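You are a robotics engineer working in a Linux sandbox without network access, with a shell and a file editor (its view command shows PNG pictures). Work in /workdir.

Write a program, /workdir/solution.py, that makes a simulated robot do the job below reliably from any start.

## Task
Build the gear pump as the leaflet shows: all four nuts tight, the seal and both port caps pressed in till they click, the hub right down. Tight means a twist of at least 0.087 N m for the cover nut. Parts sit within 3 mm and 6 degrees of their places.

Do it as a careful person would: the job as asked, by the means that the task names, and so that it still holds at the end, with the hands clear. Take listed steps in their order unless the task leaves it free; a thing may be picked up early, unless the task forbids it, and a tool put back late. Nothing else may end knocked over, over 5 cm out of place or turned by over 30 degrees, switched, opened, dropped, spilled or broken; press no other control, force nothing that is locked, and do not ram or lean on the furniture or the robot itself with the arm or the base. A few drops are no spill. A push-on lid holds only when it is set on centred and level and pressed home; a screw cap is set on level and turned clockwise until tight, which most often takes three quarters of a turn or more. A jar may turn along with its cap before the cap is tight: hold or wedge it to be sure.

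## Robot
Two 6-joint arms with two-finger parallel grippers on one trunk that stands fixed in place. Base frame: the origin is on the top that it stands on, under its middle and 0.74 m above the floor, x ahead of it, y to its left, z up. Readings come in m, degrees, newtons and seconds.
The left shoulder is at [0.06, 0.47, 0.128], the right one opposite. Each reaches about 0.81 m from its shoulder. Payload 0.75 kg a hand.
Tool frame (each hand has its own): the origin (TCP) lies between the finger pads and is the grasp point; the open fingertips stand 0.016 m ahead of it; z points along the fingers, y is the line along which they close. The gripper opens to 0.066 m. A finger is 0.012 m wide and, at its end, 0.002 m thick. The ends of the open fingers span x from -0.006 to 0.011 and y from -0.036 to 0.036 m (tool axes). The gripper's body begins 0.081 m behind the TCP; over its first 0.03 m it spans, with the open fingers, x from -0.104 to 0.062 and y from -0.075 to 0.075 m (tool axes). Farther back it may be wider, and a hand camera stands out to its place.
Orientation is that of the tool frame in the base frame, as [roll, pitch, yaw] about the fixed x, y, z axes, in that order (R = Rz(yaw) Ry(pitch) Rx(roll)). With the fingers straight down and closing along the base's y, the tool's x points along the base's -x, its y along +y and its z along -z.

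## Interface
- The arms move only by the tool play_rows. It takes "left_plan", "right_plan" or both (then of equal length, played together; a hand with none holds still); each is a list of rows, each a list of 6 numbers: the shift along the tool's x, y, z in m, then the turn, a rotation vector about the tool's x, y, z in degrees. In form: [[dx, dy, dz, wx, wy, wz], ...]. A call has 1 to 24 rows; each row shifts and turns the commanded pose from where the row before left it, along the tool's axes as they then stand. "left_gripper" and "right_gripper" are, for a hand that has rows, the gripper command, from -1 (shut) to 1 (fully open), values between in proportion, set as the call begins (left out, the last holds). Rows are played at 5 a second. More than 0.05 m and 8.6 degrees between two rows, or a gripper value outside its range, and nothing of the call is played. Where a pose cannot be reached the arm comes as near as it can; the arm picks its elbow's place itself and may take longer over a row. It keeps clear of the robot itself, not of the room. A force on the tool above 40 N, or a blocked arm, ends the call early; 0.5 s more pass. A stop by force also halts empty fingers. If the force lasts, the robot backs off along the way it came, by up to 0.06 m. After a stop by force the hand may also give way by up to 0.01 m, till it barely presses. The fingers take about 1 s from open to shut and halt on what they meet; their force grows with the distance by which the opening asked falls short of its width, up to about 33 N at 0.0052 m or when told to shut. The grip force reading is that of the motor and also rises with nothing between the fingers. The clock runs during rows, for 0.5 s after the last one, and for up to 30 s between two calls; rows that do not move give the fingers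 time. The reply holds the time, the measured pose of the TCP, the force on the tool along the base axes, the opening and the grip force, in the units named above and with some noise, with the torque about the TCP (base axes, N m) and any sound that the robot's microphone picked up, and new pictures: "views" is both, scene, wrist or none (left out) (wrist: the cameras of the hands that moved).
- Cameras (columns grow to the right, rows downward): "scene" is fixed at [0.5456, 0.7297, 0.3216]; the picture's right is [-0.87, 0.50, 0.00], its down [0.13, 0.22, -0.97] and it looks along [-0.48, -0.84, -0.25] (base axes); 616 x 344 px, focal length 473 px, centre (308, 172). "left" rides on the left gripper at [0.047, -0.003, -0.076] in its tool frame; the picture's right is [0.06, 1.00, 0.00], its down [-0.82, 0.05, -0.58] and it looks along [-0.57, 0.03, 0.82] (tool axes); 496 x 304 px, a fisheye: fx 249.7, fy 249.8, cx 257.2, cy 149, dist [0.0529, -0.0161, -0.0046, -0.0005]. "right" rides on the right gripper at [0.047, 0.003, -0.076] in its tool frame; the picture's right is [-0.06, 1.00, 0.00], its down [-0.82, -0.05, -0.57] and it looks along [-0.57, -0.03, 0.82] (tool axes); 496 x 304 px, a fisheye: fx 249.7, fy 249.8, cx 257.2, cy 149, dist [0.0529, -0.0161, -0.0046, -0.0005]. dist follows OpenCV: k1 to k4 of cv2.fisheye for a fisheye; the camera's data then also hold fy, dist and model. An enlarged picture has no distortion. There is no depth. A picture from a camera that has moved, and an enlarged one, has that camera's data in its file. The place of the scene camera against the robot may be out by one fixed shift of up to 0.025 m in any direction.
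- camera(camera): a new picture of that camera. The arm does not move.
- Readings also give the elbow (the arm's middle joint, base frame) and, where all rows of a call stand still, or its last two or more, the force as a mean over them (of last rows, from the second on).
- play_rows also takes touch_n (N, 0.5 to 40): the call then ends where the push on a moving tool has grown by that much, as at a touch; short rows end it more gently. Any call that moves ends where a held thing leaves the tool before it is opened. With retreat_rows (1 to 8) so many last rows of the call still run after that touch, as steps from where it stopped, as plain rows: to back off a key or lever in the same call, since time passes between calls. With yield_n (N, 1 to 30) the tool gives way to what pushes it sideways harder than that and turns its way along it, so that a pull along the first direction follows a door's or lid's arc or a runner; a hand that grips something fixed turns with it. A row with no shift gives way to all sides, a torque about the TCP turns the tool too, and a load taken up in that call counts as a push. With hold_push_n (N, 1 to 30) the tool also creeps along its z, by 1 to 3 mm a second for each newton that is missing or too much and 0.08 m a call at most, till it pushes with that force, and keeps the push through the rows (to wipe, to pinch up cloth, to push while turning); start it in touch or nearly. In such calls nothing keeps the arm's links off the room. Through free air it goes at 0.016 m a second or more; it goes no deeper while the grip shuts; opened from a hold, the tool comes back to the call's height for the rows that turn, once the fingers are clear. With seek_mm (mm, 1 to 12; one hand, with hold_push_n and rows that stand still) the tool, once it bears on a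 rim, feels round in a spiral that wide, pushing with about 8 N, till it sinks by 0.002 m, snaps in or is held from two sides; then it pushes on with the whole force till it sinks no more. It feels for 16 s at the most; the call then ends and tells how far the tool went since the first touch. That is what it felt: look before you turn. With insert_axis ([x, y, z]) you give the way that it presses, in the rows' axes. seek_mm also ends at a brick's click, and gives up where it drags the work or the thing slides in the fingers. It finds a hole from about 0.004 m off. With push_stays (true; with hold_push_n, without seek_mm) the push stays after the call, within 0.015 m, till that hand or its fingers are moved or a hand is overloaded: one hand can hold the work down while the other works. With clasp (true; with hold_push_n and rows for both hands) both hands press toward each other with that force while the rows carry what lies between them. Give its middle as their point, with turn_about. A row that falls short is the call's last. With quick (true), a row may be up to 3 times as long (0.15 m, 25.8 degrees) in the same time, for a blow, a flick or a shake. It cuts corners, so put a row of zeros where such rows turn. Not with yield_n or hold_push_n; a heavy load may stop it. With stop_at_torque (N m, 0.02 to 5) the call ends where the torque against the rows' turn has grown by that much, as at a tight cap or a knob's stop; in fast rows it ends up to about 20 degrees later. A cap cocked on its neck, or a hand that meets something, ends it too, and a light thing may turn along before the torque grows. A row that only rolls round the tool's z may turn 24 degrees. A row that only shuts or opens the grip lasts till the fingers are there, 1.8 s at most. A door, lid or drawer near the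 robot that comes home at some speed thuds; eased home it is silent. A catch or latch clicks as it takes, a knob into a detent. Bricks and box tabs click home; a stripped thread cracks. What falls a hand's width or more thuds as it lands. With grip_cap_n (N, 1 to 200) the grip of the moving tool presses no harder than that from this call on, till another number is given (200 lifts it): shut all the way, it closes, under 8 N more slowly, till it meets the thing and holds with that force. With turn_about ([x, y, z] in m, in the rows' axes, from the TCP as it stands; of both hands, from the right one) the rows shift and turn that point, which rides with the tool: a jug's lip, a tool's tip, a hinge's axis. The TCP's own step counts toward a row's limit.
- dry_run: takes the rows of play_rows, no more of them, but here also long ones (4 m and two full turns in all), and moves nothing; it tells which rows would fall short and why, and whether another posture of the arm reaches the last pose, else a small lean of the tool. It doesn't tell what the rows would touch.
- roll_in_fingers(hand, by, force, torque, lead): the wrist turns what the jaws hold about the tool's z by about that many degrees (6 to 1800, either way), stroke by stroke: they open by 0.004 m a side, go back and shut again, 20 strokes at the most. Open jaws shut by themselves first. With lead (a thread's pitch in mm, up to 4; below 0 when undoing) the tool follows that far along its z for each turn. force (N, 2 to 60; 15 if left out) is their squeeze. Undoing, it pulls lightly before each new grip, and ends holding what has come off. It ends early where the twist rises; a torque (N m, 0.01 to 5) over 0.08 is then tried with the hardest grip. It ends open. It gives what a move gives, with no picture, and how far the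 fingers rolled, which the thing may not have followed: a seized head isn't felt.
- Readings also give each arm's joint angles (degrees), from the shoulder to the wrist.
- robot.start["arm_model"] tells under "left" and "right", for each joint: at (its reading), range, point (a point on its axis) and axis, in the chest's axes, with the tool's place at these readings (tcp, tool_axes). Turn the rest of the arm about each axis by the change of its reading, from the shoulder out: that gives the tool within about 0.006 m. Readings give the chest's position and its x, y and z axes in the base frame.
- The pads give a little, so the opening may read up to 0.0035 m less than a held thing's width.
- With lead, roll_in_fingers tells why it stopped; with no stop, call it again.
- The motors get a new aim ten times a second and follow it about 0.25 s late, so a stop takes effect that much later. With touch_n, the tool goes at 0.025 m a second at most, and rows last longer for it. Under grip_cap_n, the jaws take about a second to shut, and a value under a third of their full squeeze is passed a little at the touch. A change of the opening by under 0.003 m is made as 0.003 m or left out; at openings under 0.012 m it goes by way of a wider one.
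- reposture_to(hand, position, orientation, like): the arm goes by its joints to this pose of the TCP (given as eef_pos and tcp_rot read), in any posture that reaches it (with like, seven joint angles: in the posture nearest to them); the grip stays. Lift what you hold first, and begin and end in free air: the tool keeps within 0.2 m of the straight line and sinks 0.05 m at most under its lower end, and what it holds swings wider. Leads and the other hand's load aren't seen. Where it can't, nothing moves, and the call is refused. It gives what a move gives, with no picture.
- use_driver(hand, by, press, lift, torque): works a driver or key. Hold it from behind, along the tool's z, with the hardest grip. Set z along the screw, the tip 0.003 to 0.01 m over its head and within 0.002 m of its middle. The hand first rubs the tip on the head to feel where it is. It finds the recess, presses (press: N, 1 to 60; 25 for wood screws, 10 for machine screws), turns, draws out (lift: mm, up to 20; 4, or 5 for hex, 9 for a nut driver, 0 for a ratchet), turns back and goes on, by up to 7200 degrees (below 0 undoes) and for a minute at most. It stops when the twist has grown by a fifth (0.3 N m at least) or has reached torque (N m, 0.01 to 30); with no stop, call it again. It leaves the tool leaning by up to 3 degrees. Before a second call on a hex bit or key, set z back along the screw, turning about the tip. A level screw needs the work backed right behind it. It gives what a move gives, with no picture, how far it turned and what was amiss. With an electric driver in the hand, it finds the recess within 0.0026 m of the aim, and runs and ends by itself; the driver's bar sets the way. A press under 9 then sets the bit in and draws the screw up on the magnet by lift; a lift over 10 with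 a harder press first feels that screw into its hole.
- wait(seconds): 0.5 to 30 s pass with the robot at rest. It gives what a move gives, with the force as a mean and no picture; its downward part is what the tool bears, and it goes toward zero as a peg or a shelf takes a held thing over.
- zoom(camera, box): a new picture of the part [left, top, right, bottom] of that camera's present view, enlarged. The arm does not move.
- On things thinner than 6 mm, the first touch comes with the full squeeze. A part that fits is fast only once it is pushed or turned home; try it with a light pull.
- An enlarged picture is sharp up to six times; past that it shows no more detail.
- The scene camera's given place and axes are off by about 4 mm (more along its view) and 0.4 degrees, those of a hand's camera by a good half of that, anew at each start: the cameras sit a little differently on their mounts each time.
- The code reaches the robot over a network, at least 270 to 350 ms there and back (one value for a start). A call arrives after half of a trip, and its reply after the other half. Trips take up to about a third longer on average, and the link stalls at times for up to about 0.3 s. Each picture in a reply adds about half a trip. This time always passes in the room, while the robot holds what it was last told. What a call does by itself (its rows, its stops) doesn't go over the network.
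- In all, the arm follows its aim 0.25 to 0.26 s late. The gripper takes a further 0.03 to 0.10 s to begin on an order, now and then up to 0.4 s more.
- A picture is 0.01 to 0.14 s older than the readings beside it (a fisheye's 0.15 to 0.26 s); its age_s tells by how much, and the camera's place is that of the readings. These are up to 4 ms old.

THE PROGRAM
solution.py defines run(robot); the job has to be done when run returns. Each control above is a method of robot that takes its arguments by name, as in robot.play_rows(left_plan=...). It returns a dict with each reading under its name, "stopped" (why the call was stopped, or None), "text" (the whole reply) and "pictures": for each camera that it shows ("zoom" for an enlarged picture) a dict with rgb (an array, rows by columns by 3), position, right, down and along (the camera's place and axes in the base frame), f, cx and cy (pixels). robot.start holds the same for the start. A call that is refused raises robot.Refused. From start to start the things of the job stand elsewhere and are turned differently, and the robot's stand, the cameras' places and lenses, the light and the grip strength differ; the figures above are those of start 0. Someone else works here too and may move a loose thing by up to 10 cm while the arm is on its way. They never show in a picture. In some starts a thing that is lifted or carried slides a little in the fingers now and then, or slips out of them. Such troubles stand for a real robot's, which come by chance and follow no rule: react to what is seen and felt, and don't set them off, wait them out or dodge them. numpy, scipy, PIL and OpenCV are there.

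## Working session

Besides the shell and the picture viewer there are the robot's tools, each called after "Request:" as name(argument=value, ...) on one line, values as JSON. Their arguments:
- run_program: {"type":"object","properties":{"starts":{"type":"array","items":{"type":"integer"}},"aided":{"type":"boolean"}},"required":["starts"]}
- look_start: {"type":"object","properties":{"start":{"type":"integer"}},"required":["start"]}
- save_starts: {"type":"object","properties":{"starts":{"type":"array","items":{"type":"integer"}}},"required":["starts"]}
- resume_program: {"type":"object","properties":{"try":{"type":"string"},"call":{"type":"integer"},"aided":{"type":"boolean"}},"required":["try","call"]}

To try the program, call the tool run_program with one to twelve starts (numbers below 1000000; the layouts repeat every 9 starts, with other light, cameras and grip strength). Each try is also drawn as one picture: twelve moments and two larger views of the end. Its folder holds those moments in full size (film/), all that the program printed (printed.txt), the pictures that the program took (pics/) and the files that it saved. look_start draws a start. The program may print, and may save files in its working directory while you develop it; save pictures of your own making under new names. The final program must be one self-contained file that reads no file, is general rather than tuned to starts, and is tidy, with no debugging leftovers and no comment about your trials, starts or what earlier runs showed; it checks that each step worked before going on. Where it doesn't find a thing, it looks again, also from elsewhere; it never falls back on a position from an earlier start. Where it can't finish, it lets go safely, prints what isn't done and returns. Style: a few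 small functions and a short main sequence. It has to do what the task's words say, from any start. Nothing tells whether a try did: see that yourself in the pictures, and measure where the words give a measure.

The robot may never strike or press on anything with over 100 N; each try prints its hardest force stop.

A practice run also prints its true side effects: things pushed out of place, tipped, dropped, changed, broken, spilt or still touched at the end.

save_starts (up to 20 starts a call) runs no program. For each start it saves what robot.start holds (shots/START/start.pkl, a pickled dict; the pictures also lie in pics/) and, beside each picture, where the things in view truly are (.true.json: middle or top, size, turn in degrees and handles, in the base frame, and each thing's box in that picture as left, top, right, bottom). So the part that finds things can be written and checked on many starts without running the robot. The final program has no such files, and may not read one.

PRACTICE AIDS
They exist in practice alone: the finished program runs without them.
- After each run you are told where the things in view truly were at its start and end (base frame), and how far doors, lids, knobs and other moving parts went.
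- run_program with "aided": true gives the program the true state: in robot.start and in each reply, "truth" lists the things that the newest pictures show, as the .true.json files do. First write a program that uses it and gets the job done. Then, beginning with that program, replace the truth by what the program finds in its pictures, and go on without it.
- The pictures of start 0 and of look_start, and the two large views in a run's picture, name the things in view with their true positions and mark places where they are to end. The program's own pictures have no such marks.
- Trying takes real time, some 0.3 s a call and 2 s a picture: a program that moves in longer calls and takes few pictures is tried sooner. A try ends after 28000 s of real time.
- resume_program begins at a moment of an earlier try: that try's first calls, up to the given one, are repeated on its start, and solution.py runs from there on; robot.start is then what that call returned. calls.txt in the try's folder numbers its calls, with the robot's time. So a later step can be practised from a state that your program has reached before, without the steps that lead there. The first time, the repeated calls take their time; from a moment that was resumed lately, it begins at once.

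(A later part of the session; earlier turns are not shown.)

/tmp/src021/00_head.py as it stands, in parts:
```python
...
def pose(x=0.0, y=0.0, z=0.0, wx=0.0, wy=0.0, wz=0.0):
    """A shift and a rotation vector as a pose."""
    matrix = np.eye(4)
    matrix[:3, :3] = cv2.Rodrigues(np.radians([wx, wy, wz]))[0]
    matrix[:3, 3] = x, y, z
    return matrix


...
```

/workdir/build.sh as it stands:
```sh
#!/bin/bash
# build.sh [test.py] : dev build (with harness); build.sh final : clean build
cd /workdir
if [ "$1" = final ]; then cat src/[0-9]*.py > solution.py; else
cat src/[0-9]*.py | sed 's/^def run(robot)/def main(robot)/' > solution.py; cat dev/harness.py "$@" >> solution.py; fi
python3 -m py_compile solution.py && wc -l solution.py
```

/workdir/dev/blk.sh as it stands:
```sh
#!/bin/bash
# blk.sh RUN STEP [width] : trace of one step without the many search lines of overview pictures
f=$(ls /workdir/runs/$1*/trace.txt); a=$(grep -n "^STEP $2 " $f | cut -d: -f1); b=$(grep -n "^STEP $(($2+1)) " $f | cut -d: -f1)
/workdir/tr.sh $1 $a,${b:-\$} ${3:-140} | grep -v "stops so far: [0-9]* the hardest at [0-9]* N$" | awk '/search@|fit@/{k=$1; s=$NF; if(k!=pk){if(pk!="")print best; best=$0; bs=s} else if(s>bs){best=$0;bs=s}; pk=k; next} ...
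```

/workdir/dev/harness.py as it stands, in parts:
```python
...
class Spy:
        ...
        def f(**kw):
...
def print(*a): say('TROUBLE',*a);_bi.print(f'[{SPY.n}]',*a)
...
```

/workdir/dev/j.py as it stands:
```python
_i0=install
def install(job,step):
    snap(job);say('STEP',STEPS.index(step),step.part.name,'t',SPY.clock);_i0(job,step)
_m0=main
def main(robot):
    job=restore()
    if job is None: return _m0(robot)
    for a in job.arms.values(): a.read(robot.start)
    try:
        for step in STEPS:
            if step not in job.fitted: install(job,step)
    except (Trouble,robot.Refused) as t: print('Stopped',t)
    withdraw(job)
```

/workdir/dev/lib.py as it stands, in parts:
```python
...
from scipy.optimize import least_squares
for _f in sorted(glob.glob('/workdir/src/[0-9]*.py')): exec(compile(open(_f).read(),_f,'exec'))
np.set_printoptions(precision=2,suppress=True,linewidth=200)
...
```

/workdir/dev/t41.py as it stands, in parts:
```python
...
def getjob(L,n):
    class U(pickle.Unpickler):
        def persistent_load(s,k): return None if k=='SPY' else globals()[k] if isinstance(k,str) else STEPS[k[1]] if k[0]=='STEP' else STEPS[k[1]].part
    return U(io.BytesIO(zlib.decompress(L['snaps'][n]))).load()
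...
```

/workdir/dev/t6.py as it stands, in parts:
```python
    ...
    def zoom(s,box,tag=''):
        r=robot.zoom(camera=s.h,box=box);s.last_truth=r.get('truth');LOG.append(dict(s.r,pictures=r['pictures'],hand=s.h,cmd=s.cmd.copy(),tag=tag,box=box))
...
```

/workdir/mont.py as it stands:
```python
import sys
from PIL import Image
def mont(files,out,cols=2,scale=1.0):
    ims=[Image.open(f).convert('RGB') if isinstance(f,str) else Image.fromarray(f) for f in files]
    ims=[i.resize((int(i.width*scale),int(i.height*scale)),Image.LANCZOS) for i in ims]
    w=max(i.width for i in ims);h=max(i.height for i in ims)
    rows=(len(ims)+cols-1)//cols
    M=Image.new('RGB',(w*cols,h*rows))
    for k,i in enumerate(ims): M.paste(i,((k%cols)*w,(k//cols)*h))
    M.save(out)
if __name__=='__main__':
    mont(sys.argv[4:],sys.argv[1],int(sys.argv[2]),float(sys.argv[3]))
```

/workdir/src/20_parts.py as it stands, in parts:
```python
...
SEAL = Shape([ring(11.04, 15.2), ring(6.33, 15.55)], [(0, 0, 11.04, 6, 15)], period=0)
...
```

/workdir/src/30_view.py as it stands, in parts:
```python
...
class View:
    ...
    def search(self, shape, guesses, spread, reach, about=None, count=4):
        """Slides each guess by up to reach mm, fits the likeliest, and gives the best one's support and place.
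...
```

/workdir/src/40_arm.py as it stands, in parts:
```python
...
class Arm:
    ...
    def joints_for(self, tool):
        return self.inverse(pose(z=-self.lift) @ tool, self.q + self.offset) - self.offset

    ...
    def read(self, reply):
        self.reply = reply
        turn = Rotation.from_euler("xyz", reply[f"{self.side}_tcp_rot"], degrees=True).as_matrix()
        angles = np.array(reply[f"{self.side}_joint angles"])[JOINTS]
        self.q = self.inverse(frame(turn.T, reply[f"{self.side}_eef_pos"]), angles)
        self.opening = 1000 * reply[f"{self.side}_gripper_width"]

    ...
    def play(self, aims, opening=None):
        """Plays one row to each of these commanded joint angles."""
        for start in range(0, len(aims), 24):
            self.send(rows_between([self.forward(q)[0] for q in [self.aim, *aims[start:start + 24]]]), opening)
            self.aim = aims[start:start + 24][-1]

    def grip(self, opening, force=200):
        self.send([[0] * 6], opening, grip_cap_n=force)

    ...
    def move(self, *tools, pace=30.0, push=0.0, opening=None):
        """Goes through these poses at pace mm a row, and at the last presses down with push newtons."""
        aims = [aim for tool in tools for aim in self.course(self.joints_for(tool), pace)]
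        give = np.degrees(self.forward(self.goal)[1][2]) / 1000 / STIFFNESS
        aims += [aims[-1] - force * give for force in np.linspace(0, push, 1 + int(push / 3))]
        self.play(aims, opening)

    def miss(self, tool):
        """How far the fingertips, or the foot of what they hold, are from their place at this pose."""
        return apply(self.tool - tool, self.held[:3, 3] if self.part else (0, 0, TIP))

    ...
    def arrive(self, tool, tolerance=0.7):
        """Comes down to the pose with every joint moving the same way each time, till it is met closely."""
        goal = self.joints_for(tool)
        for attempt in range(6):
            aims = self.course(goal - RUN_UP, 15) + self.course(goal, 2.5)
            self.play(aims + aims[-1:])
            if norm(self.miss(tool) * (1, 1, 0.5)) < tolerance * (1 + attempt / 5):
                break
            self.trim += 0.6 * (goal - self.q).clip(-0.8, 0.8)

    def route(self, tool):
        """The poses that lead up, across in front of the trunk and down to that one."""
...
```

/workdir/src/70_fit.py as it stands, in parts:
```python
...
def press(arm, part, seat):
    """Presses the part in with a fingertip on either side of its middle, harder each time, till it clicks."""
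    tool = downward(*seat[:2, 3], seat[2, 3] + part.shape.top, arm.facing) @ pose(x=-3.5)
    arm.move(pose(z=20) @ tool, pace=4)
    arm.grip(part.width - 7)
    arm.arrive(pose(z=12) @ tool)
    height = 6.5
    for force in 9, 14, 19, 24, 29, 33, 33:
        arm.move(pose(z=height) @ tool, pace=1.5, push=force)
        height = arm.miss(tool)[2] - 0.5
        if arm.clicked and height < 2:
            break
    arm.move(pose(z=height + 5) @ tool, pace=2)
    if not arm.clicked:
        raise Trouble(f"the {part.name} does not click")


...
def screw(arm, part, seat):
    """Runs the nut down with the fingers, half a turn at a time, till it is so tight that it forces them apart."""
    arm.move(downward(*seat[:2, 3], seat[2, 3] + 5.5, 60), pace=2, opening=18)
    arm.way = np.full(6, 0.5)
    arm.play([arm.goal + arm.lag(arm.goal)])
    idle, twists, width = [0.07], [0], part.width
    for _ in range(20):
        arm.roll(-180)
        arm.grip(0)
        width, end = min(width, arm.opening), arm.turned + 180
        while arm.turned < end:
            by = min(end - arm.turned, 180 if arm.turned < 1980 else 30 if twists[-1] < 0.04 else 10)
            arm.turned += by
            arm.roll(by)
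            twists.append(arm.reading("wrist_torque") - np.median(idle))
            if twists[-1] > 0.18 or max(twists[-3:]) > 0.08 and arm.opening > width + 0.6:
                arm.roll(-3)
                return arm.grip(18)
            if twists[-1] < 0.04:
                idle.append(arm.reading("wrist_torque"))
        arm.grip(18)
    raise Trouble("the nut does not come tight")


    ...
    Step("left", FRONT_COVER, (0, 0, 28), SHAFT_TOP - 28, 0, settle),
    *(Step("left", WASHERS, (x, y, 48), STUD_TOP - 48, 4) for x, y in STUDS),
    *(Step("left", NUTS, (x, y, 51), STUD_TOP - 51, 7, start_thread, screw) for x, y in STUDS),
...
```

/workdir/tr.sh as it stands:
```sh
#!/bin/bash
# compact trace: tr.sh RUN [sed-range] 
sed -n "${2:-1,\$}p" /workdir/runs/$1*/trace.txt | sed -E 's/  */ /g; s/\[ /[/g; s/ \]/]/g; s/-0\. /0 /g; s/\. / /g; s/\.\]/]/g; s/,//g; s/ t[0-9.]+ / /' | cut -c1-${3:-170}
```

```bash
cd /workdir; python3 - <<'E'
import glob,re
for d in sorted(glob.glob('runs/028*')):
    T=open(d+'/trace.txt').read()
    for blk in T.split('\nSTEP ')[13:17]:
        r=[re.search(r'turned (\d+) T (\S+) w (\S+)',l).groups() for l in blk.split('\n') if ' roll ' in l and 'roll -' not in l]
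        if float(r[-1][1])<0.225: print(d[-3:],blk[:2],' '.join(f'{a}:{b}/{c}' for a,b,c in r[-7:]),'f',re.findall(r'grip 0.0 -> w \S+ f (\S+)',blk)[-1])
E
dev/blk.sh 028_start203 3 150 | sed -n 8,26p;  dev/blk.sh 028_start208 7 150 | grep -v reach | sed -n 1,44p
```

```text
200 12 2070:0.1/9.1 2100:0.07/9.1 2130:0.15/9.1 2140:0.17/9.1 2150:0.25/9.1 2160:0.25/9.5 2170:0.16/10.3 f 33.2
201 12 2070:0.09/9.1 2100:0.11/9.1 2130:0.16/9.1 2140:0.16/9.1 2150:0.24/9.4 2160:0.23/9.6 2170:0.17/10.1 f 27.1
202 12 2040:0.05/9.0 2070:0.07/9.0 2100:0.07/9.0 2130:0.15/9.0 2140:0.15/9.0 2150:0.23/9.4 2160:0.22/9.7 f 26.4
202 14 2070:0.11/9.4 2100:0.1/9.4 2130:0.12/9.4 2140:0.17/9.4 2150:0.25/9.4 2160:0.22/9.4 2170:0.2/10.1 f 27.6
204 15 2100:0.07/9.0 2130:0.14/9.0 2140:0.13/9.0 2150:0.21/9.0 2160:0.24/9.0 2170:0.24/9.3 2180:0.22/9.9 f 33.2
205 12 2070:0.1/9.3 2100:0.11/9.3 2130:0.14/9.3 2140:0.14/9.3 2150:0.22/9.3 2160:0.23/9.6 2170:0.2/10.2 f 28.5
205 14 2070:0.11/9.0 2100:0.13/9.0 2110:0.11/9.0 2140:0.17/9.0 2150:0.2/9.0 2160:0.2/9.3 2170:0.22/9.9 f 28.8
206 15 2040:0.09/9.0 2070:0.1/9.0 2100:0.09/9.0 2130:0.11/9.0 2160:0.24/9.2 2170:0.25/9.5 2180:0.22/10.1 f 33.0
208 12 2100:0.08/9.2 2130:0.14/9.2 2140:0.13/9.2 2150:0.12/9.2 2160:0.15/9.2 2170:0.22/9.6 2180:0.15/10.0 f 27.0
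208 14 2010:0.05/9.2 2040:0.09/9.2 2070:0.09/9.2 2100:0.08/9.2 2130:0.12/9.2 2160:0.22/9.3 2170:0.19/10.0 f 27.4
208 15 2100:0.11/9.2 2130:0.16/9.2 2140:0.17/9.2 2150:0.24/9.2 2160:0.26/9.5 2170:0.21/9.7 2180:0.2/10.0 f 27.2
209 15 2070:0.13/8.9 2080:0.07/8.9 2110:0.05/8.9 2140:0.11/8.9 2160:0.17/8.9 2170:0.22/9.2 2180:0.2/9.6 f 33.2
210 14 2100:0.09/9.0 2130:0.15/9.0 2140:0.18/9.0 2150:0.2/9.0 2160:0.26/9.3 2170:0.21/9.6 2180:0.18/9.9 f 33.0
 search@141 CASE [272.1 -195.1 -1.1 7.2] d [1 -0.3 -0.2 0 0 -0.8] sup 0.99
 SPOT CASE [140 -120] [[272.0 -195.0 -1.0]] cpu 2.81
 142 reach True 7 [272 -192 3] q [53 12 118 -1 50 -43]
 GRIP gear case (270 0) clear 9.0 cpu 0.02
 143 r mv [271.7 -192.1 43.4] err [2.5 1.1 5] [0.7 -0.5 -0.3] F [0.1 0.3 2.5] w 63.7 
 144 look f456
 search@144 CASE [270.5 -195.8 -0.7 7.1] d [-1.7 -0.5 0.5 0 0 -0.1] sup 0.99
 145 reach True 7 [270 -193 3] q [53 11 118 -1 50 -43]
 GRIP gear case (270 0) clear 9.0 cpu 0.02
 146 r mv [270.2 -192.9 35.8] err [3 0.2 4.9] [0.6 -0.6 -0.2] F [-0.2 0.6 1.6] w 63.7 
 149 r ARR [270.2 -192.9 21.8] err [0.7 0.9 0.7] [0 -0.2 0.2] F [0.6 -0.1 3.0] w 63.7 
 150 look f441
 search@150 CASE [270.5 -195.9 -0.4 7.2] d [0 -0.1 0.2 0 0 0.1] sup 0.99
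 151 r mv [270.2 -192.9 3.6] err [0.8 1.4 2.1] [0.1 -0.2 0.1] F [0.2 0.3 2.1] w 63.7 
 152 r mv [270.2 -192.9 3.6] err [-0.3 0.1 -0.1] [0 -0.2 0.1] F [1.2 1.1 2.5] w 63.7 {'push': 3}
 153 grip 0.0 -> w 55.8 f 32.9 [269.6 -193 3.3]
 # 154 play_rows stopped in row 11 (right hand): the held thing left the tool; the commanded pose is now the measured one
TROUBLE the right arm had to stop: the gear case slipped out; trying again
 156 grip 18.0 -> w 18.2 f 0.0 [269.7 -189.6 28.3]
STEP 7 front cover t 601.6
 253 r mv [300 -430 200] err [2.6 -6.8 1.6] [-0.2 0.5 -0.1] F [-3.0 1.1 -2.6] w 63.8 
 254 l mv [140 330 220] err [-0.6 0.6 -0.6] [-0.1 -0.2 -0] F [1.3 0.1 1.0] w 66.0 
 255 look f389
 search@255 COVER [239.3 35.2 -8.1 8] d [5.7 -8.2 -6.7 -3.2 -24.6 3.4] sup 0.31
 SPOT COVER [140 280] [] cpu 3.91
 256 l mv [140 170 220] err [0.6 0.3 -2.5] [0.4 0.1 0.1] F [-0.4 5.2 -3.2] w 66.0 
 257 look f387
 search@257 COVER [-33.8 145.1 -0.9 -3.5] d [-0.9 -0.1 -0.2 0 0 0.5] sup 0.96
 SPOT COVER [140 120] [[-34.0 145.0 -1.0]] cpu 3.21
 GRIP front cover (90 14) clear 9.0 cpu 0.05
 261 l mv [-34 142.1 44.8] err [-2.2 0.2 1] [0.2 0.2 0] F [-1.0 -1.1 2.8] w 66.0 
 262 look f439
 search@262 COVER [-24.6 145.1 5.2 -0.7] d [7.1 0.6 8.4 -0.5 6.7 2.6] sup 0.05
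 PICK front cover False
 263 l mv [140 170 220] err [0.9 -0.7 -0.7] [0.2 0.1 -0] F [-1.3 4.8 -3.2] w 66.0 
 264 look f389
 search@264 COVER [106.8 54.4 -12.6 -90.2] d [7.8 0.2 -10.2 2 -6.4 5.8] sup 0.34
 SPOT COVER [140 120] [] cpu 3.93
 265 l mv [140 30 220] err [0.6 -0.3 -1.6] [0.1 -0.1 0.1] F [-1.5 8.6 -3.9] w 66.0 
 266 look f389
 search@266 COVER [40.1 -138.9 1.4 -83.6] d [-2 -0.9 2.1 0 0 4.4] sup 0.36
 SPOT COVER [140 -20] [] cpu 4.21
 267 l mv [140 250 220] err [0.4 -2.1 1.2] [-0.3 0 -0.3] F [0.6 -4.7 3.3] w 66.0 
 268 look f385
 search@268 COVER [-43.1 238.6 -0.6 -1.2] d [-0.2 -0.5 -0.5 0 0 -1.2] sup 0.95
 SPOT COVER [20 200] [[-43.0 239.0 -1.0]] cpu 3.41
 GRIP front cover (90 0) clear 9.0 cpu 0.02
 271 l mv [-43.2 235.6 44.3] err [-1.3 -0.3 1.8] [-0.1 0.1 -0] F [-0.4 -2.2 1.4] w 66.0 
 272 look f448
 search@272 COVER [-42.5 239.3 0.5 -1.3] d [0.6 0.7 1.1 -0.1 0 -0.1] sup 0.93
 GRIP front cover (90 0) clear 9.0 cpu 0.03
 274 l mv [-42.6 236.4 37.5] err [-1.5 -0.2 1.2] [0 0 -0.1] F [-0.7 -1.0 2.5] w 66.0 
 276 l ARR [-42.6 236.3 23.5] err [0.3 0.2 0.2] [0 0.1 0.1] F [-0.2 -1.3 2.3] w 66.0 
 277 look f440
 search@277 COVER [-42.2 239.6 0.6 -1.3] d [0.3 0.3 0.1 -0.1 0 0] sup 0.94
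 278 l mv [-42.3 236.6 4.6] err [-0.2 -0.7 0.1] [0.1 0 0.1] F [1.1 -0.8 2.9] w 66.0 
 279 grip 0.0 -> w 55.9 f 27.0 [-42.4 235.7 4.6]
 280 l mv [-42.3 236.6 29.6] err [0.6 2.3 -3.6] [0.4 -0.1 0.2] F [0.3 0.2 -6.8] w 55.9 
 PICK front cover True
 # 282 play_rows stopped in row 5 (left hand): the held thing left the tool; the commanded pose is now the measured one
TROUBLE the left arm had to stop: the front cover slipped out; trying again
 284 grip 18.0 -> w 18.0 f 0.0 [-42.3 238.9 101.6]
 285 l mv [-41.9 239.2 115] err [0 0.7 -1] [0.1 0 -0] F [0.5 0.8 -3.5] w 18.0 
```

```bash
cd /workdir; dev/blk.sh 028_start211 11 140 | sed -n 12,50p;  dev/blk.sh 028_start211 7 140 | grep -A22 "PICK"
```

```text
 search@376 WASHER [124.5 315 16.9 1.1] d [0.2 0.4 0.6 -0.1 0 -0] sup 0.85
 377 l mv [124.6 312 14.4] err [-0.6 -1.3 -2.2] [-0.1 0.3 -0.6] F [0.6 0.4 3.1] w 28.9 
 378 grip 0.0 -> w 15.6 f 33.2 [123.7 310.9 12]
 379 l mv [124.6 312 39.4] err [-1.4 1.6 -3.7] [0.1 0.3 -0.6] F [0.4 0.6 -3.2] w 15.6 
 PICK washer True
 380 reach True 8 [140 -21 72] q [81 31 72 3 77 -11]
 381 l mv [140.2 -21.2 102.3] err [-0.8 1.7 0.5] [0.1 0.3 0.5] F [0.6 -1.4 2.3] w 15.6 
 382 look f921
 fit@382 WASHER [139.3 -15 108.8 1.7] d [0 0.4 -1.4 -0.2 0 0.1] sup 0.86
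 HAND [0 -0.2 -0.1] [0.4 0 -1.1]
 384 l ARR [140.2 -21.5 91.2] err [-0.3 0.2 -0.2] [0.1 0.1 0] F [0.9 -0.5 2.7] w 15.6 
 385 l mv [140.2 -21.5 80.7] err [-0.9 0.5 -0.2] [0.3 -0.1 0.6] F [1.8 -1.6 2.0] w 15.6 
 386 l mv [140.2 -21.5 75.2] err [-0.9 0.6 2.7] [0.2 -0.1 0.6] F [1.4 -3.4 9.9] w 15.6 
 387 l mv [140.2 -21.5 75.2] err [-0.8 0.6 2.5] [-0.1 -0.2 0.6] F [0.5 0.8 16.5] w 15.6 {'push': np.float64(10.312691895286576)}
 388 l mv [140.2 -21.5 75.2] err [-1 0.7 2.7] [-0.1 -0.1 0.5] F [0.8 1.5 6.9] w 15.6 
 LOWER False 6.66
 389 l mv [140.2 -21.5 95.2] err [-1.4 2 -3.1] [0.3 0 0.5] F [0.0 1.9 -3.7] w 15.6 
 390 look f921
 fit@390 WASHER [138.7 -15.1 98 1.6] d [0 0.4 -1.4 -0.2 0 0.1] sup 0.82
 HAND [0 -0.2 -0.1] [0.4 0 -1.1]
 392 l ARR [140.2 -20.5 91.2] err [-0.1 0.8 -0.4] [-0.2 0 0.1] F [0.0 -1.7 3.0] w 15.6 
 393 l mv [140.2 -20.5 80.7] err [-1 0.5 -0.6] [-0.2 0 0.1] F [0.4 -1.6 1.5] w 15.6 
 394 l mv [140.2 -20.5 75.2] err [-1 -0.4 2.8] [-0.3 -0.1 0.1] F [1.6 -4.5 10.2] w 15.6 
 395 l mv [140.2 -20.5 75.2] err [-0.9 -0.5 2.6] [-0.3 -0.2 0.1] F [0.3 -0.6 16.5] w 15.6 {'push': np.float64(10.188141638686488)}
 396 l mv [140.2 -20.5 75.2] err [-1 -0.5 2.8] [-0.4 -0.1 0.2] F [1.9 -3.1 9.9] w 15.6 
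 LOWER False 6.8
 397 l mv [140.2 -20.5 95.2] err [-1.5 1.4 -3.2] [0.4 0.2 0.2] F [-0.3 0.9 -3.9] w 15.6 
 398 look f921
 fit@398 WASHER [138.6 -14.7 98 1.3] d [0 0.4 -1.4 -0.3 0 0] sup 0.83
 HAND [0 -0.3 -0] [0.4 0 -1.1]
 400 l ARR [140.2 -22.5 91.2] err [-0.2 0.1 -0.4] [0.2 0.1 0.3] F [0.1 1.9 0.9] w 15.6 
 401 l mv [140.2 -22.5 80.7] err [-0.6 -1.2 6.8] [-0.4 -0.2 0.3] F [1.1 -3.9 12.8] w 15.3 
 LOWER False 16.29
 402 l mv [140.2 -22.5 95.2] err [-1.7 1.2 -3.1] [0.3 0.1 0.2] F [0.3 0.1 -4.1] w 15.3 
 403 look f921
 fit@403 WASHER [138.5 -17.6 96.8 1.2] d [0.1 -0.3 2.3 -1.3 0 -0.1] sup 0.8
 HAND [0 -1.3 0.1] [-0.3 0.1 0.2]
 404 l ARR [140.1 -20.8 92.4] err [-0.5 -0.4 0.1] [-0.1 0 0.3] F [1.3 -1.7 2.4] w 15.3 
 405 l mv [140.1 -20.8 81.9] err [-1 -0.1 0.7] [-0.2 -0.1 0.3] F [0.6 -1.8 3.0] w 15.3 
 PICK front cover True
 259 reach True 8 [121 16 62] q [82 24 86 3 70 -9]
 260 l mv [121.5 16 120.8] err [-0.9 3.3 -5.6] [0.7 0.3 0.1] F [-0.7 3.1 -1.6] w 55.8 
 261 look f368
 fit@261 COVER [120.6 22.9 110.9 1] d [0.1 0.1 0.3 -0.1 0 -0.2] sup 0.94
 HAND [0 -0.1 0.2] [0 0.1 -0.3]
 264 l ARR [121.4 15.9 110.5] err [0.4 -0.3 -0.1] [0 0 -0.4] F [0.1 -0.8 -0.4] w 55.8 
 265 l mv [121.4 15.9 100] err [-0.1 -0.2 -0] [-0.2 0 0.1] F [1.2 -1.1 -0.1] w 55.8 
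 266 l mv [121.4 15.9 88] err [-0.5 0.1 -0.6] [-0.2 0.1 0] F [0.3 -1.3 0.0] w 55.8 
 267 l mv [121.4 15.9 76] err [-0.6 0.3 -0.3] [-0.2 0.1 -0.1] F [0.1 -1.0 -0.2] w 55.8 
 268 l mv [121.4 15.9 64] err [-0.5 0 1.6] [-0.2 0 -0.1] F [1.2 -0.3 6.5] w 55.8 
 269 l mv [121.4 15.9 61.5] err [-0.5 -0.1 4.1] [-0.2 0 -0.2] F [-0.3 0.0 9.8] w 55.8 
 270 l mv [121.4 15.9 61.5] err [-0.5 -0.1 4] [-0.3 -0.1 -0.2] F [0.6 -2.2 16.2] w 55.8 {'push': np.float64(8.937034381490797)}
 271 l mv [121.4 15.9 61.5] err [-0.6 -0.1 4] [-0.4 -0.1 -0.2] F [-0.3 3.4 6.6] w 55.8 
 LOWER False 3.96
 272 l mv [121.4 15.9 114.5] err [-1.4 1.4 -3.8] [0.3 0.1 -0.1] F [-0.3 0.6 -6.2] w 55.8 
 273 look f368
 fit@273 COVER [120 21.1 102.4 1.2] d [0.1 0.1 -3.7 -0.1 0.1 0.1] sup 0.92
 HAND [0.1 -0.2 -0.1] [0 0.1 3.8]
 277 l ARR [121.4 16.9 114.5] err [0.1 -0.2 -0.5] [0 0 0.1] F [1.0 -1.1 0.0] w 55.8 
 278 l mv [121.4 16.9 104] err [-0.5 0.5 -0.2] [-0.1 0 0.1] F [0.6 -1.0 0.3] w 55.8 
 279 l mv [121.4 16.9 92] err [-0.4 -0.8 1.1] [-0.1 0 0.2] F [0.1 -1.0 1.0] w 55.8 
 280 l mv [121.4 16.9 80] err [-0.6 -0.1 0.4] [-0.2 0 0.1] F [0.6 -1.5 0.0] w 55.8 
```

```bash
cd /workdir; cat > dev/ed.py <<'E'
def sub(f,a,b,n=1):
    s=open(f).read();assert s.count(a)>=1,(f,a);assert n==0 or s.count(a)==n,(f,a,s.count(a));open(f,'w').write(s.replace(a,b))
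H,S,T,V,A,U,P,F,J=['/workdir/src/'+x+'.py' for x in '00_head 10_shape 20_parts 30_view 40_arm 50_survey 60_pick 70_fit 80_job'.split()]
E
cd dev; python3 - <<'E'
from ed import *
sub(A,'''        """Plays one row to each of these commanded joint angles."""
''','''        """Plays one row to each of these commanded joint angles, and more to the first if a push has to ease off."""
        aims = [*np.linspace(self.aim, aims[0], 2 + int(abs(aims[0] - self.aim).sum() / 4))[1:-1], *aims]
''')
sub(A,'''        goal = self.joints_for(tool)
        for attempt in range(6):''','''        goal, trim = self.joints_for(tool), self.trim
        for attempt in range(6):''')
sub(A,'''                break
            self.trim += 0.6 * (goal - self.q).clip(-0.8, 0.8)
''','''                return
            self.trim = self.trim + 0.6 * (goal - self.q).clip(-0.8, 0.8)
        if norm(self.miss(tool)) > 3:
            self.trim = trim
''')
sub(F,'''    arm.move(pose(z=20) @ tool, pace=4)
    arm.grip(part.width - 7)
    arm.arrive(pose(z=12) @ tool)
''','''    arm.move(pose(z=28) @ tool, pace=4)
    arm.grip(part.width - 7)
    arm.arrive(pose(z=21) @ tool)
''')
sub(F,'if arm.clicked and height < 2:','if arm.clicked:')
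sub(F,'''            by = min(end - arm.turned, 180 if arm.turned < 1980 else 30 if twists[-1] < 0.04 else 10)
''','''            by = 180 if arm.turned < 1980 else 30 if twists[-1] < 0.04 else 10 if max(twists[-3:]) < 0.11 else 5
            by = min(by, end - arm.turned)
''')
sub(F,'STUD_TOP - 48, 4)','STUD_TOP - 48, 6)')
E
cd ..; for s in 200 203 204 205 207 208 209 210 211; do dev/blk.sh 028_start$s 18 140 | grep -A9 "grip 15" | grep -v "look\|search" | cut -c1-100 | grep -v "^ [0-9]* grip" | awk '{printf "%s | ", $0} END{print ""}' | sed -E 's/ r mv \[[^]]*\]//g; s/\] \[[^]]*\] F/] F/g; s/ w [0-9.]+//g' | cut -c1-420; done
```

```text
 815 r ARR [100.4 9.8 96.6] err [0.2 0.1 -0.3] F [0.9 0.6 2.3]  |  816 err [-0.8 -2 -4.7] F [1.0 4.2 10.4] {'push': 9} |  817 err [-0.5 -1.7 0.5] F [0.3 -1.7 16.1] {'push': 14} |  818 err [-0.6 -1.6 0.4] F [2.6 3.4 22.4] {'push': 19} |  # 819 play_rows heard: snap |  819 err [-0.5 -1.9 -0.3] F [1.9 0.1 26.4] {'push': 24} |  820 err [-0.6 -0.4 -0.9] F [0.4 -3.3 -2.7]  |  821 err [-1 -0.2 -2.7] F [-0.2 1.6 -2.1]  |  82
 867 r ARR [111.4 5.5 97.1] err [-0.5 -0.2 -0.2] F [0.2 2.2 2.3]  |  868 err [-1 -1.2 -4.5] F [0.0 2.6 8.2] {'push': 9} |  869 err [-1.2 -1 0.4] F [0.6 3.3 17.0] {'push': 14} |  870 err [-1.2 -1.1 0.5] F [0.6 3.0 21.0] {'push': 19} |  # 871 play_rows heard: snap |  871 err [-1 -1.3 -0.4] F [1.3 2.6 24.2] {'push': 24} |  872 err [-1.1 -1 0.1] F [0.6 0.5 -4.1]  |  873 err [-1.3 -0.2 -0.6] F [0.2 1.0 -3.7]  |  874 err [
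 843 r ARR [113 5.7 96.3] err [-0.4 0 -0.1] F [0.7 -1.6 1.6]  |  844 err [-1.2 -0.6 -4.1] F [1.1 2.2 7.6] {'push': 9} |  845 err [-1.4 -0.4 0.4] F [-0.6 -2.6 14.6] {'push': 14} |  846 err [-1.4 -0.4 0.4] F [0.0 -0.5 20.6] {'push': 19} |  # 847 play_rows heard: snap |  847 err [-1.6 -0.7 -0.7] F [0.2 -2.7 24.5] {'push': 24} |  848 err [-1.6 0.3 -1.1] F [0.9 1.2 -3.0]  |  849 err [-1.6 -0.4 -2.3] F [0.5 0.4 -3.9]  |  8
 827 r ARR [111.4 7.4 96.8] err [-0.3 -0.2 -1.1] F [-0.2 1.6 2.3]  |  828 err [-0.9 -1 -4.3] F [1.2 1.5 9.8] {'push': 9} |  829 err [-1 -0.8 0.4] F [0.8 1.8 18.0] {'push': 14} |  830 err [-1 -1 0.4] F [0.6 3.9 22.6] {'push': 19} |  # 831 play_rows heard: snap |  831 err [-1.1 -1.4 -0.1] F [1.4 3.3 24.8] {'push': 24} |  832 err [-2 -1.3 -0.7] F [-0.4 -2.2 -3.7]  |  833 err [-2.5 -1.7 -3.8] F [0.1 -0.3 -3.9]  |  834 er
 794 r ARR [103.7 11.8 96] err [-0.2 0.1 -0.5] F [-0.1 1.4 2.7]  |  795 err [-0.6 -1.5 -4.1] F [1.0 0.0 7.5] {'push': 9} |  796 err [-0.5 -0.9 0.3] F [2.1 -0.4 18.5] {'push': 14 |  797 err [-0.4 -1.1 0.4] F [1.3 -2.9 19.4] {'push': 19} |  # 798 play_rows heard: snap |  798 err [-0.3 -1.5 -0.3] F [2.8 -2.6 23.0] {'push': 2 |  799 err [-2 -0.6 -1.7] F [-0.7 -0.5 -2.8]  |  800 err [-1.4 -1.2 -2.4] F [0.7 0.8 -3.4]  |  8
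 863 r ARR [124.2 1 96.9] err [-0.6 -0.5 -1.1] F [0.5 -2.7 2.2]  |  864 err [-1 -1 -4.3] F [1.1 4.4 10.7] {'push': 9} |  865 err [-1 -0.8 0.3] F [-0.2 -1.2 17.3] {'push': 14} |  866 err [-1.1 -0.7 0.4] F [-0.2 -5.2 19.8] {'push': 19} |  # 867 play_rows heard: snap |  867 err [-0.7 -1 -0.4] F [-0.2 -1.7 24.1] {'push': 24} |  868 err [-2.8 1.2 -0.2] F [-0.6 0.1 -4.1]  |  869 err [-2.9 0.2 -2.3] F [0.1 1.7 -3.1]  |  870
 855 r ARR [100.3 11.1 95.7] err [0.2 0 -0.3] F [0.3 2.0 2.6]  |  856 err [-0.2 -0.8 -4.3] F [1.9 -0.4 9.0] {'push': 9} |  857 err [-0.3 -0.3 0.4] F [1.1 1.8 18.7] {'push': 14} |  858 err [-0.3 -0.4 0.5] F [3.7 4.6 21.4] {'push': 19} |  # 859 play_rows heard: snap |  859 err [-0.2 -0.5 -0.4] F [2.1 2.6 23.7] {'push': 24} |  860 err [-1.5 -0.6 -1.2] F [-0.7 -0.9 -2.8]  |  861 err [-1.8 -0.5 -3.7] F [0.7 0.5 -3.6]  |  
 848 r ARR [108.1 2.9 96.7] err [-0.3 0 0.6] F [0.4 0.7 3.1]  |  849 err [-1.1 -1.7 -4.3] F [1.5 -0.6 8.0] {'push': 9} |  850 err [-1.2 -1.1 0.4] F [-0.3 -2.2 16.0] {'push': 14} |  851 err [-1.2 -1.2 0.4] F [-0.1 -4.6 18.2] {'push': 19} |  # 852 play_rows heard: snap |  852 err [-1.3 -1.5 -0.3] F [-0.7 -3.9 22.0] {'push': 24} |  853 err [-1.7 2.4 1.4] F [0.3 4.8 -1.5]  |  854 err [-2.5 -1.5 -1.6] F [0.7 0.4 -3.1]  | 
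 892 r ARR [122.1 2.5 96.5] err [-0.1 -0.2 -0.4] F [0.7 1.1 1.9]  |  893 err [-0.4 -1.8 -4.5] F [0.2 2.4 10.6] {'push': 9} |  894 err [-0.5 -1.4 0.3] F [0.4 0.7 18.1] {'push': 14} |  895 err [-0.5 -1.5 0.5] F [-0.9 -2.2 19.1] {'push': 19 |  # 896 play_rows heard: snap |  896 err [-0.5 -1.8 -0.2] F [-1.1 1.3 23.1] {'push': 24} |  897 err [-2.5 -1.2 -2.6] F [0.1 0.0 -2.9]  |  898 err [-3 -1.6 -1.3] F [0.2 -0.1 -3.7]  |
```

```bash
cd /workdir/dev; python3 - <<'E'
from ed import *
sub(F,'arm.grip(part.width - 7)','arm.grip(17.3 if part.shape is SEAL else 8)')
E
cd ..; grep -n "17.3" -B6 -A14 src/70_fit.py | head -40; grep SNAP runs/028_start206*/trace.txt | tr '\n' ' '
```

```text
72-
73-
74-def press(arm, part, seat):
75-    """Presses the part in with a fingertip on either side of its middle, harder each time, till it clicks."""
76-    tool = downward(*seat[:2, 3], seat[2, 3] + part.shape.top, arm.facing) @ pose(x=-3.5)
77-    arm.move(pose(z=28) @ tool, pace=4)
78:    arm.grip(17.3 if part.shape is SEAL else 8)
79-    arm.arrive(pose(z=21) @ tool)
80-    height = 6.5
81-    for force in 9, 14, 19, 24, 29, 33, 33:
82-        arm.move(pose(z=height) @ tool, pace=1.5, push=force)
83-        height = arm.miss(tool)[2] - 0.5
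84-        if arm.clicked:
85-            break
86-    arm.move(pose(z=height + 5) @ tool, pace=2)
87-    if not arm.clicked:
88-        raise Trouble(f"the {part.name} does not click")
89-
90-
91-def start_thread(arm, seat):
92-    arm.move(arm.placing(seat, 6), pace=1, push=3)
SNAP 46 SNAP 72 SNAP 95 SNAP 125 SNAP 161 SNAP 189 SNAP 214 SNAP 244 SNAP 294 SNAP 323 SNAP 355 SNAP 379 SNAP 408 SNAP 495 SNAP 583 SNAP 671 SNAP 765 SNAP 800 SNAP 829 
```

```bash
cd /workdir; ls pics | head -20; ls /tmp/*.png | head -40; ls runs | head -20; ls runs/00[1-4]*/pics | head -40
```

```text
a.png
b.png
m_005_start7.png
m_009_start0.png
/tmp/a.png
/tmp/b.png
002_start1
003_start0
004_start0
005_start7
006_start0
007_start3
008_start11
008_start12
009_start0
010_start0
011_start1
012_start0
013_start0
014_start0
015_start0
016_start0
017_start0
018_start0
019_start4
020_start4
runs/002_start1/pics:
000_left.json
000_left.png
000_right.json
000_right.png
000_scene.json
000_scene.png

runs/003_start0/pics:
000_left.json
000_left.png
000_right.json
000_right.png
000_scene.json
000_scene.png
001_zoom.json
001_zoom.png
002_zoom.json
002_zoom.png
003_zoom.json
003_zoom.png
004_zoom.json
004_zoom.png
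005_zoom.json
005_zoom.png
006_zoom.json
006_zoom.png
007_zoom.json
007_zoom.png
008_zoom.json
008_zoom.png
009_zoom.json
009_zoom.png

runs/004_start0/pics:
000_left.json
000_left.png
000_right.json
000_right.png
000_scene.json
```

```bash
cd /workdir; python3 - <<'E'
import glob,cv2,numpy as np
from mont import mont
fs=sorted(glob.glob('runs/003_start0/pics/*zoom.png'))+sorted(glob.glob('runs/004_start0/pics/*zoom.png'))[:9]
print(len(fs));mont([cv2.putText(cv2.resize(cv2.imread(f)[...,::-1].copy(),(200,160)),f[5:8]+f[-13:-9],(2,12),0,.45,(255,255,0),1) for f in fs[:24]],'/tmp/a.png',8)
E
```

```text
13
```

View /tmp/a.png

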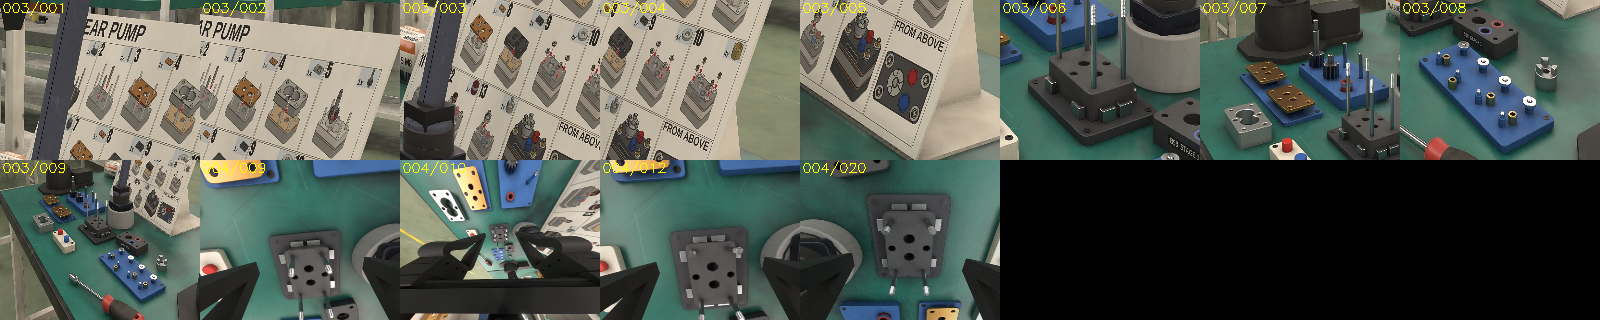

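```bash
cd /workdir; python3 - <<'E'
import cv2,numpy as np
a=[cv2.imread(f'runs/003_start0/pics/00{i}_zoom.png') for i in (3,4)];print([x.shape for x in a]);h=min(x.shape[0] for x in a)
cv2.imwrite('/tmp/a.png',np.hstack([x[:h] for x in a]))
E
```

```text
[(344, 616, 3), (344, 616, 3)]
```

View /tmp/a.png

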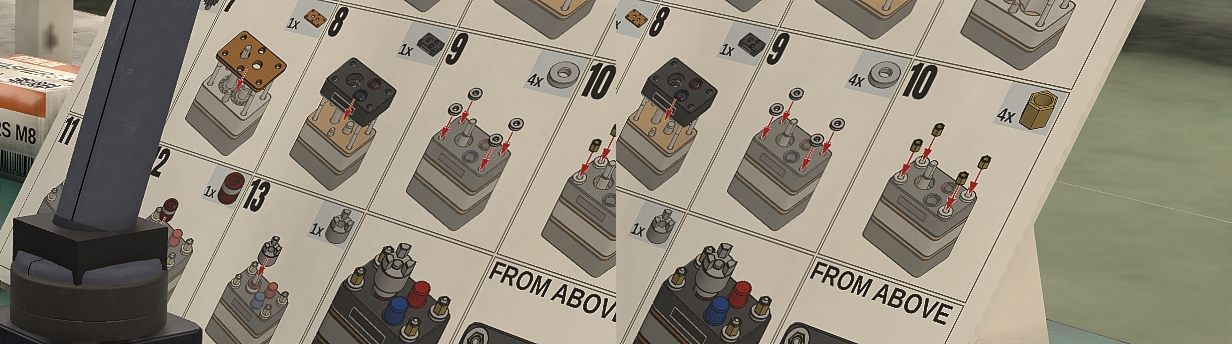

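```bash
cd /workdir
./build.sh dev/j.py
```

```text
1360 solution.py
```

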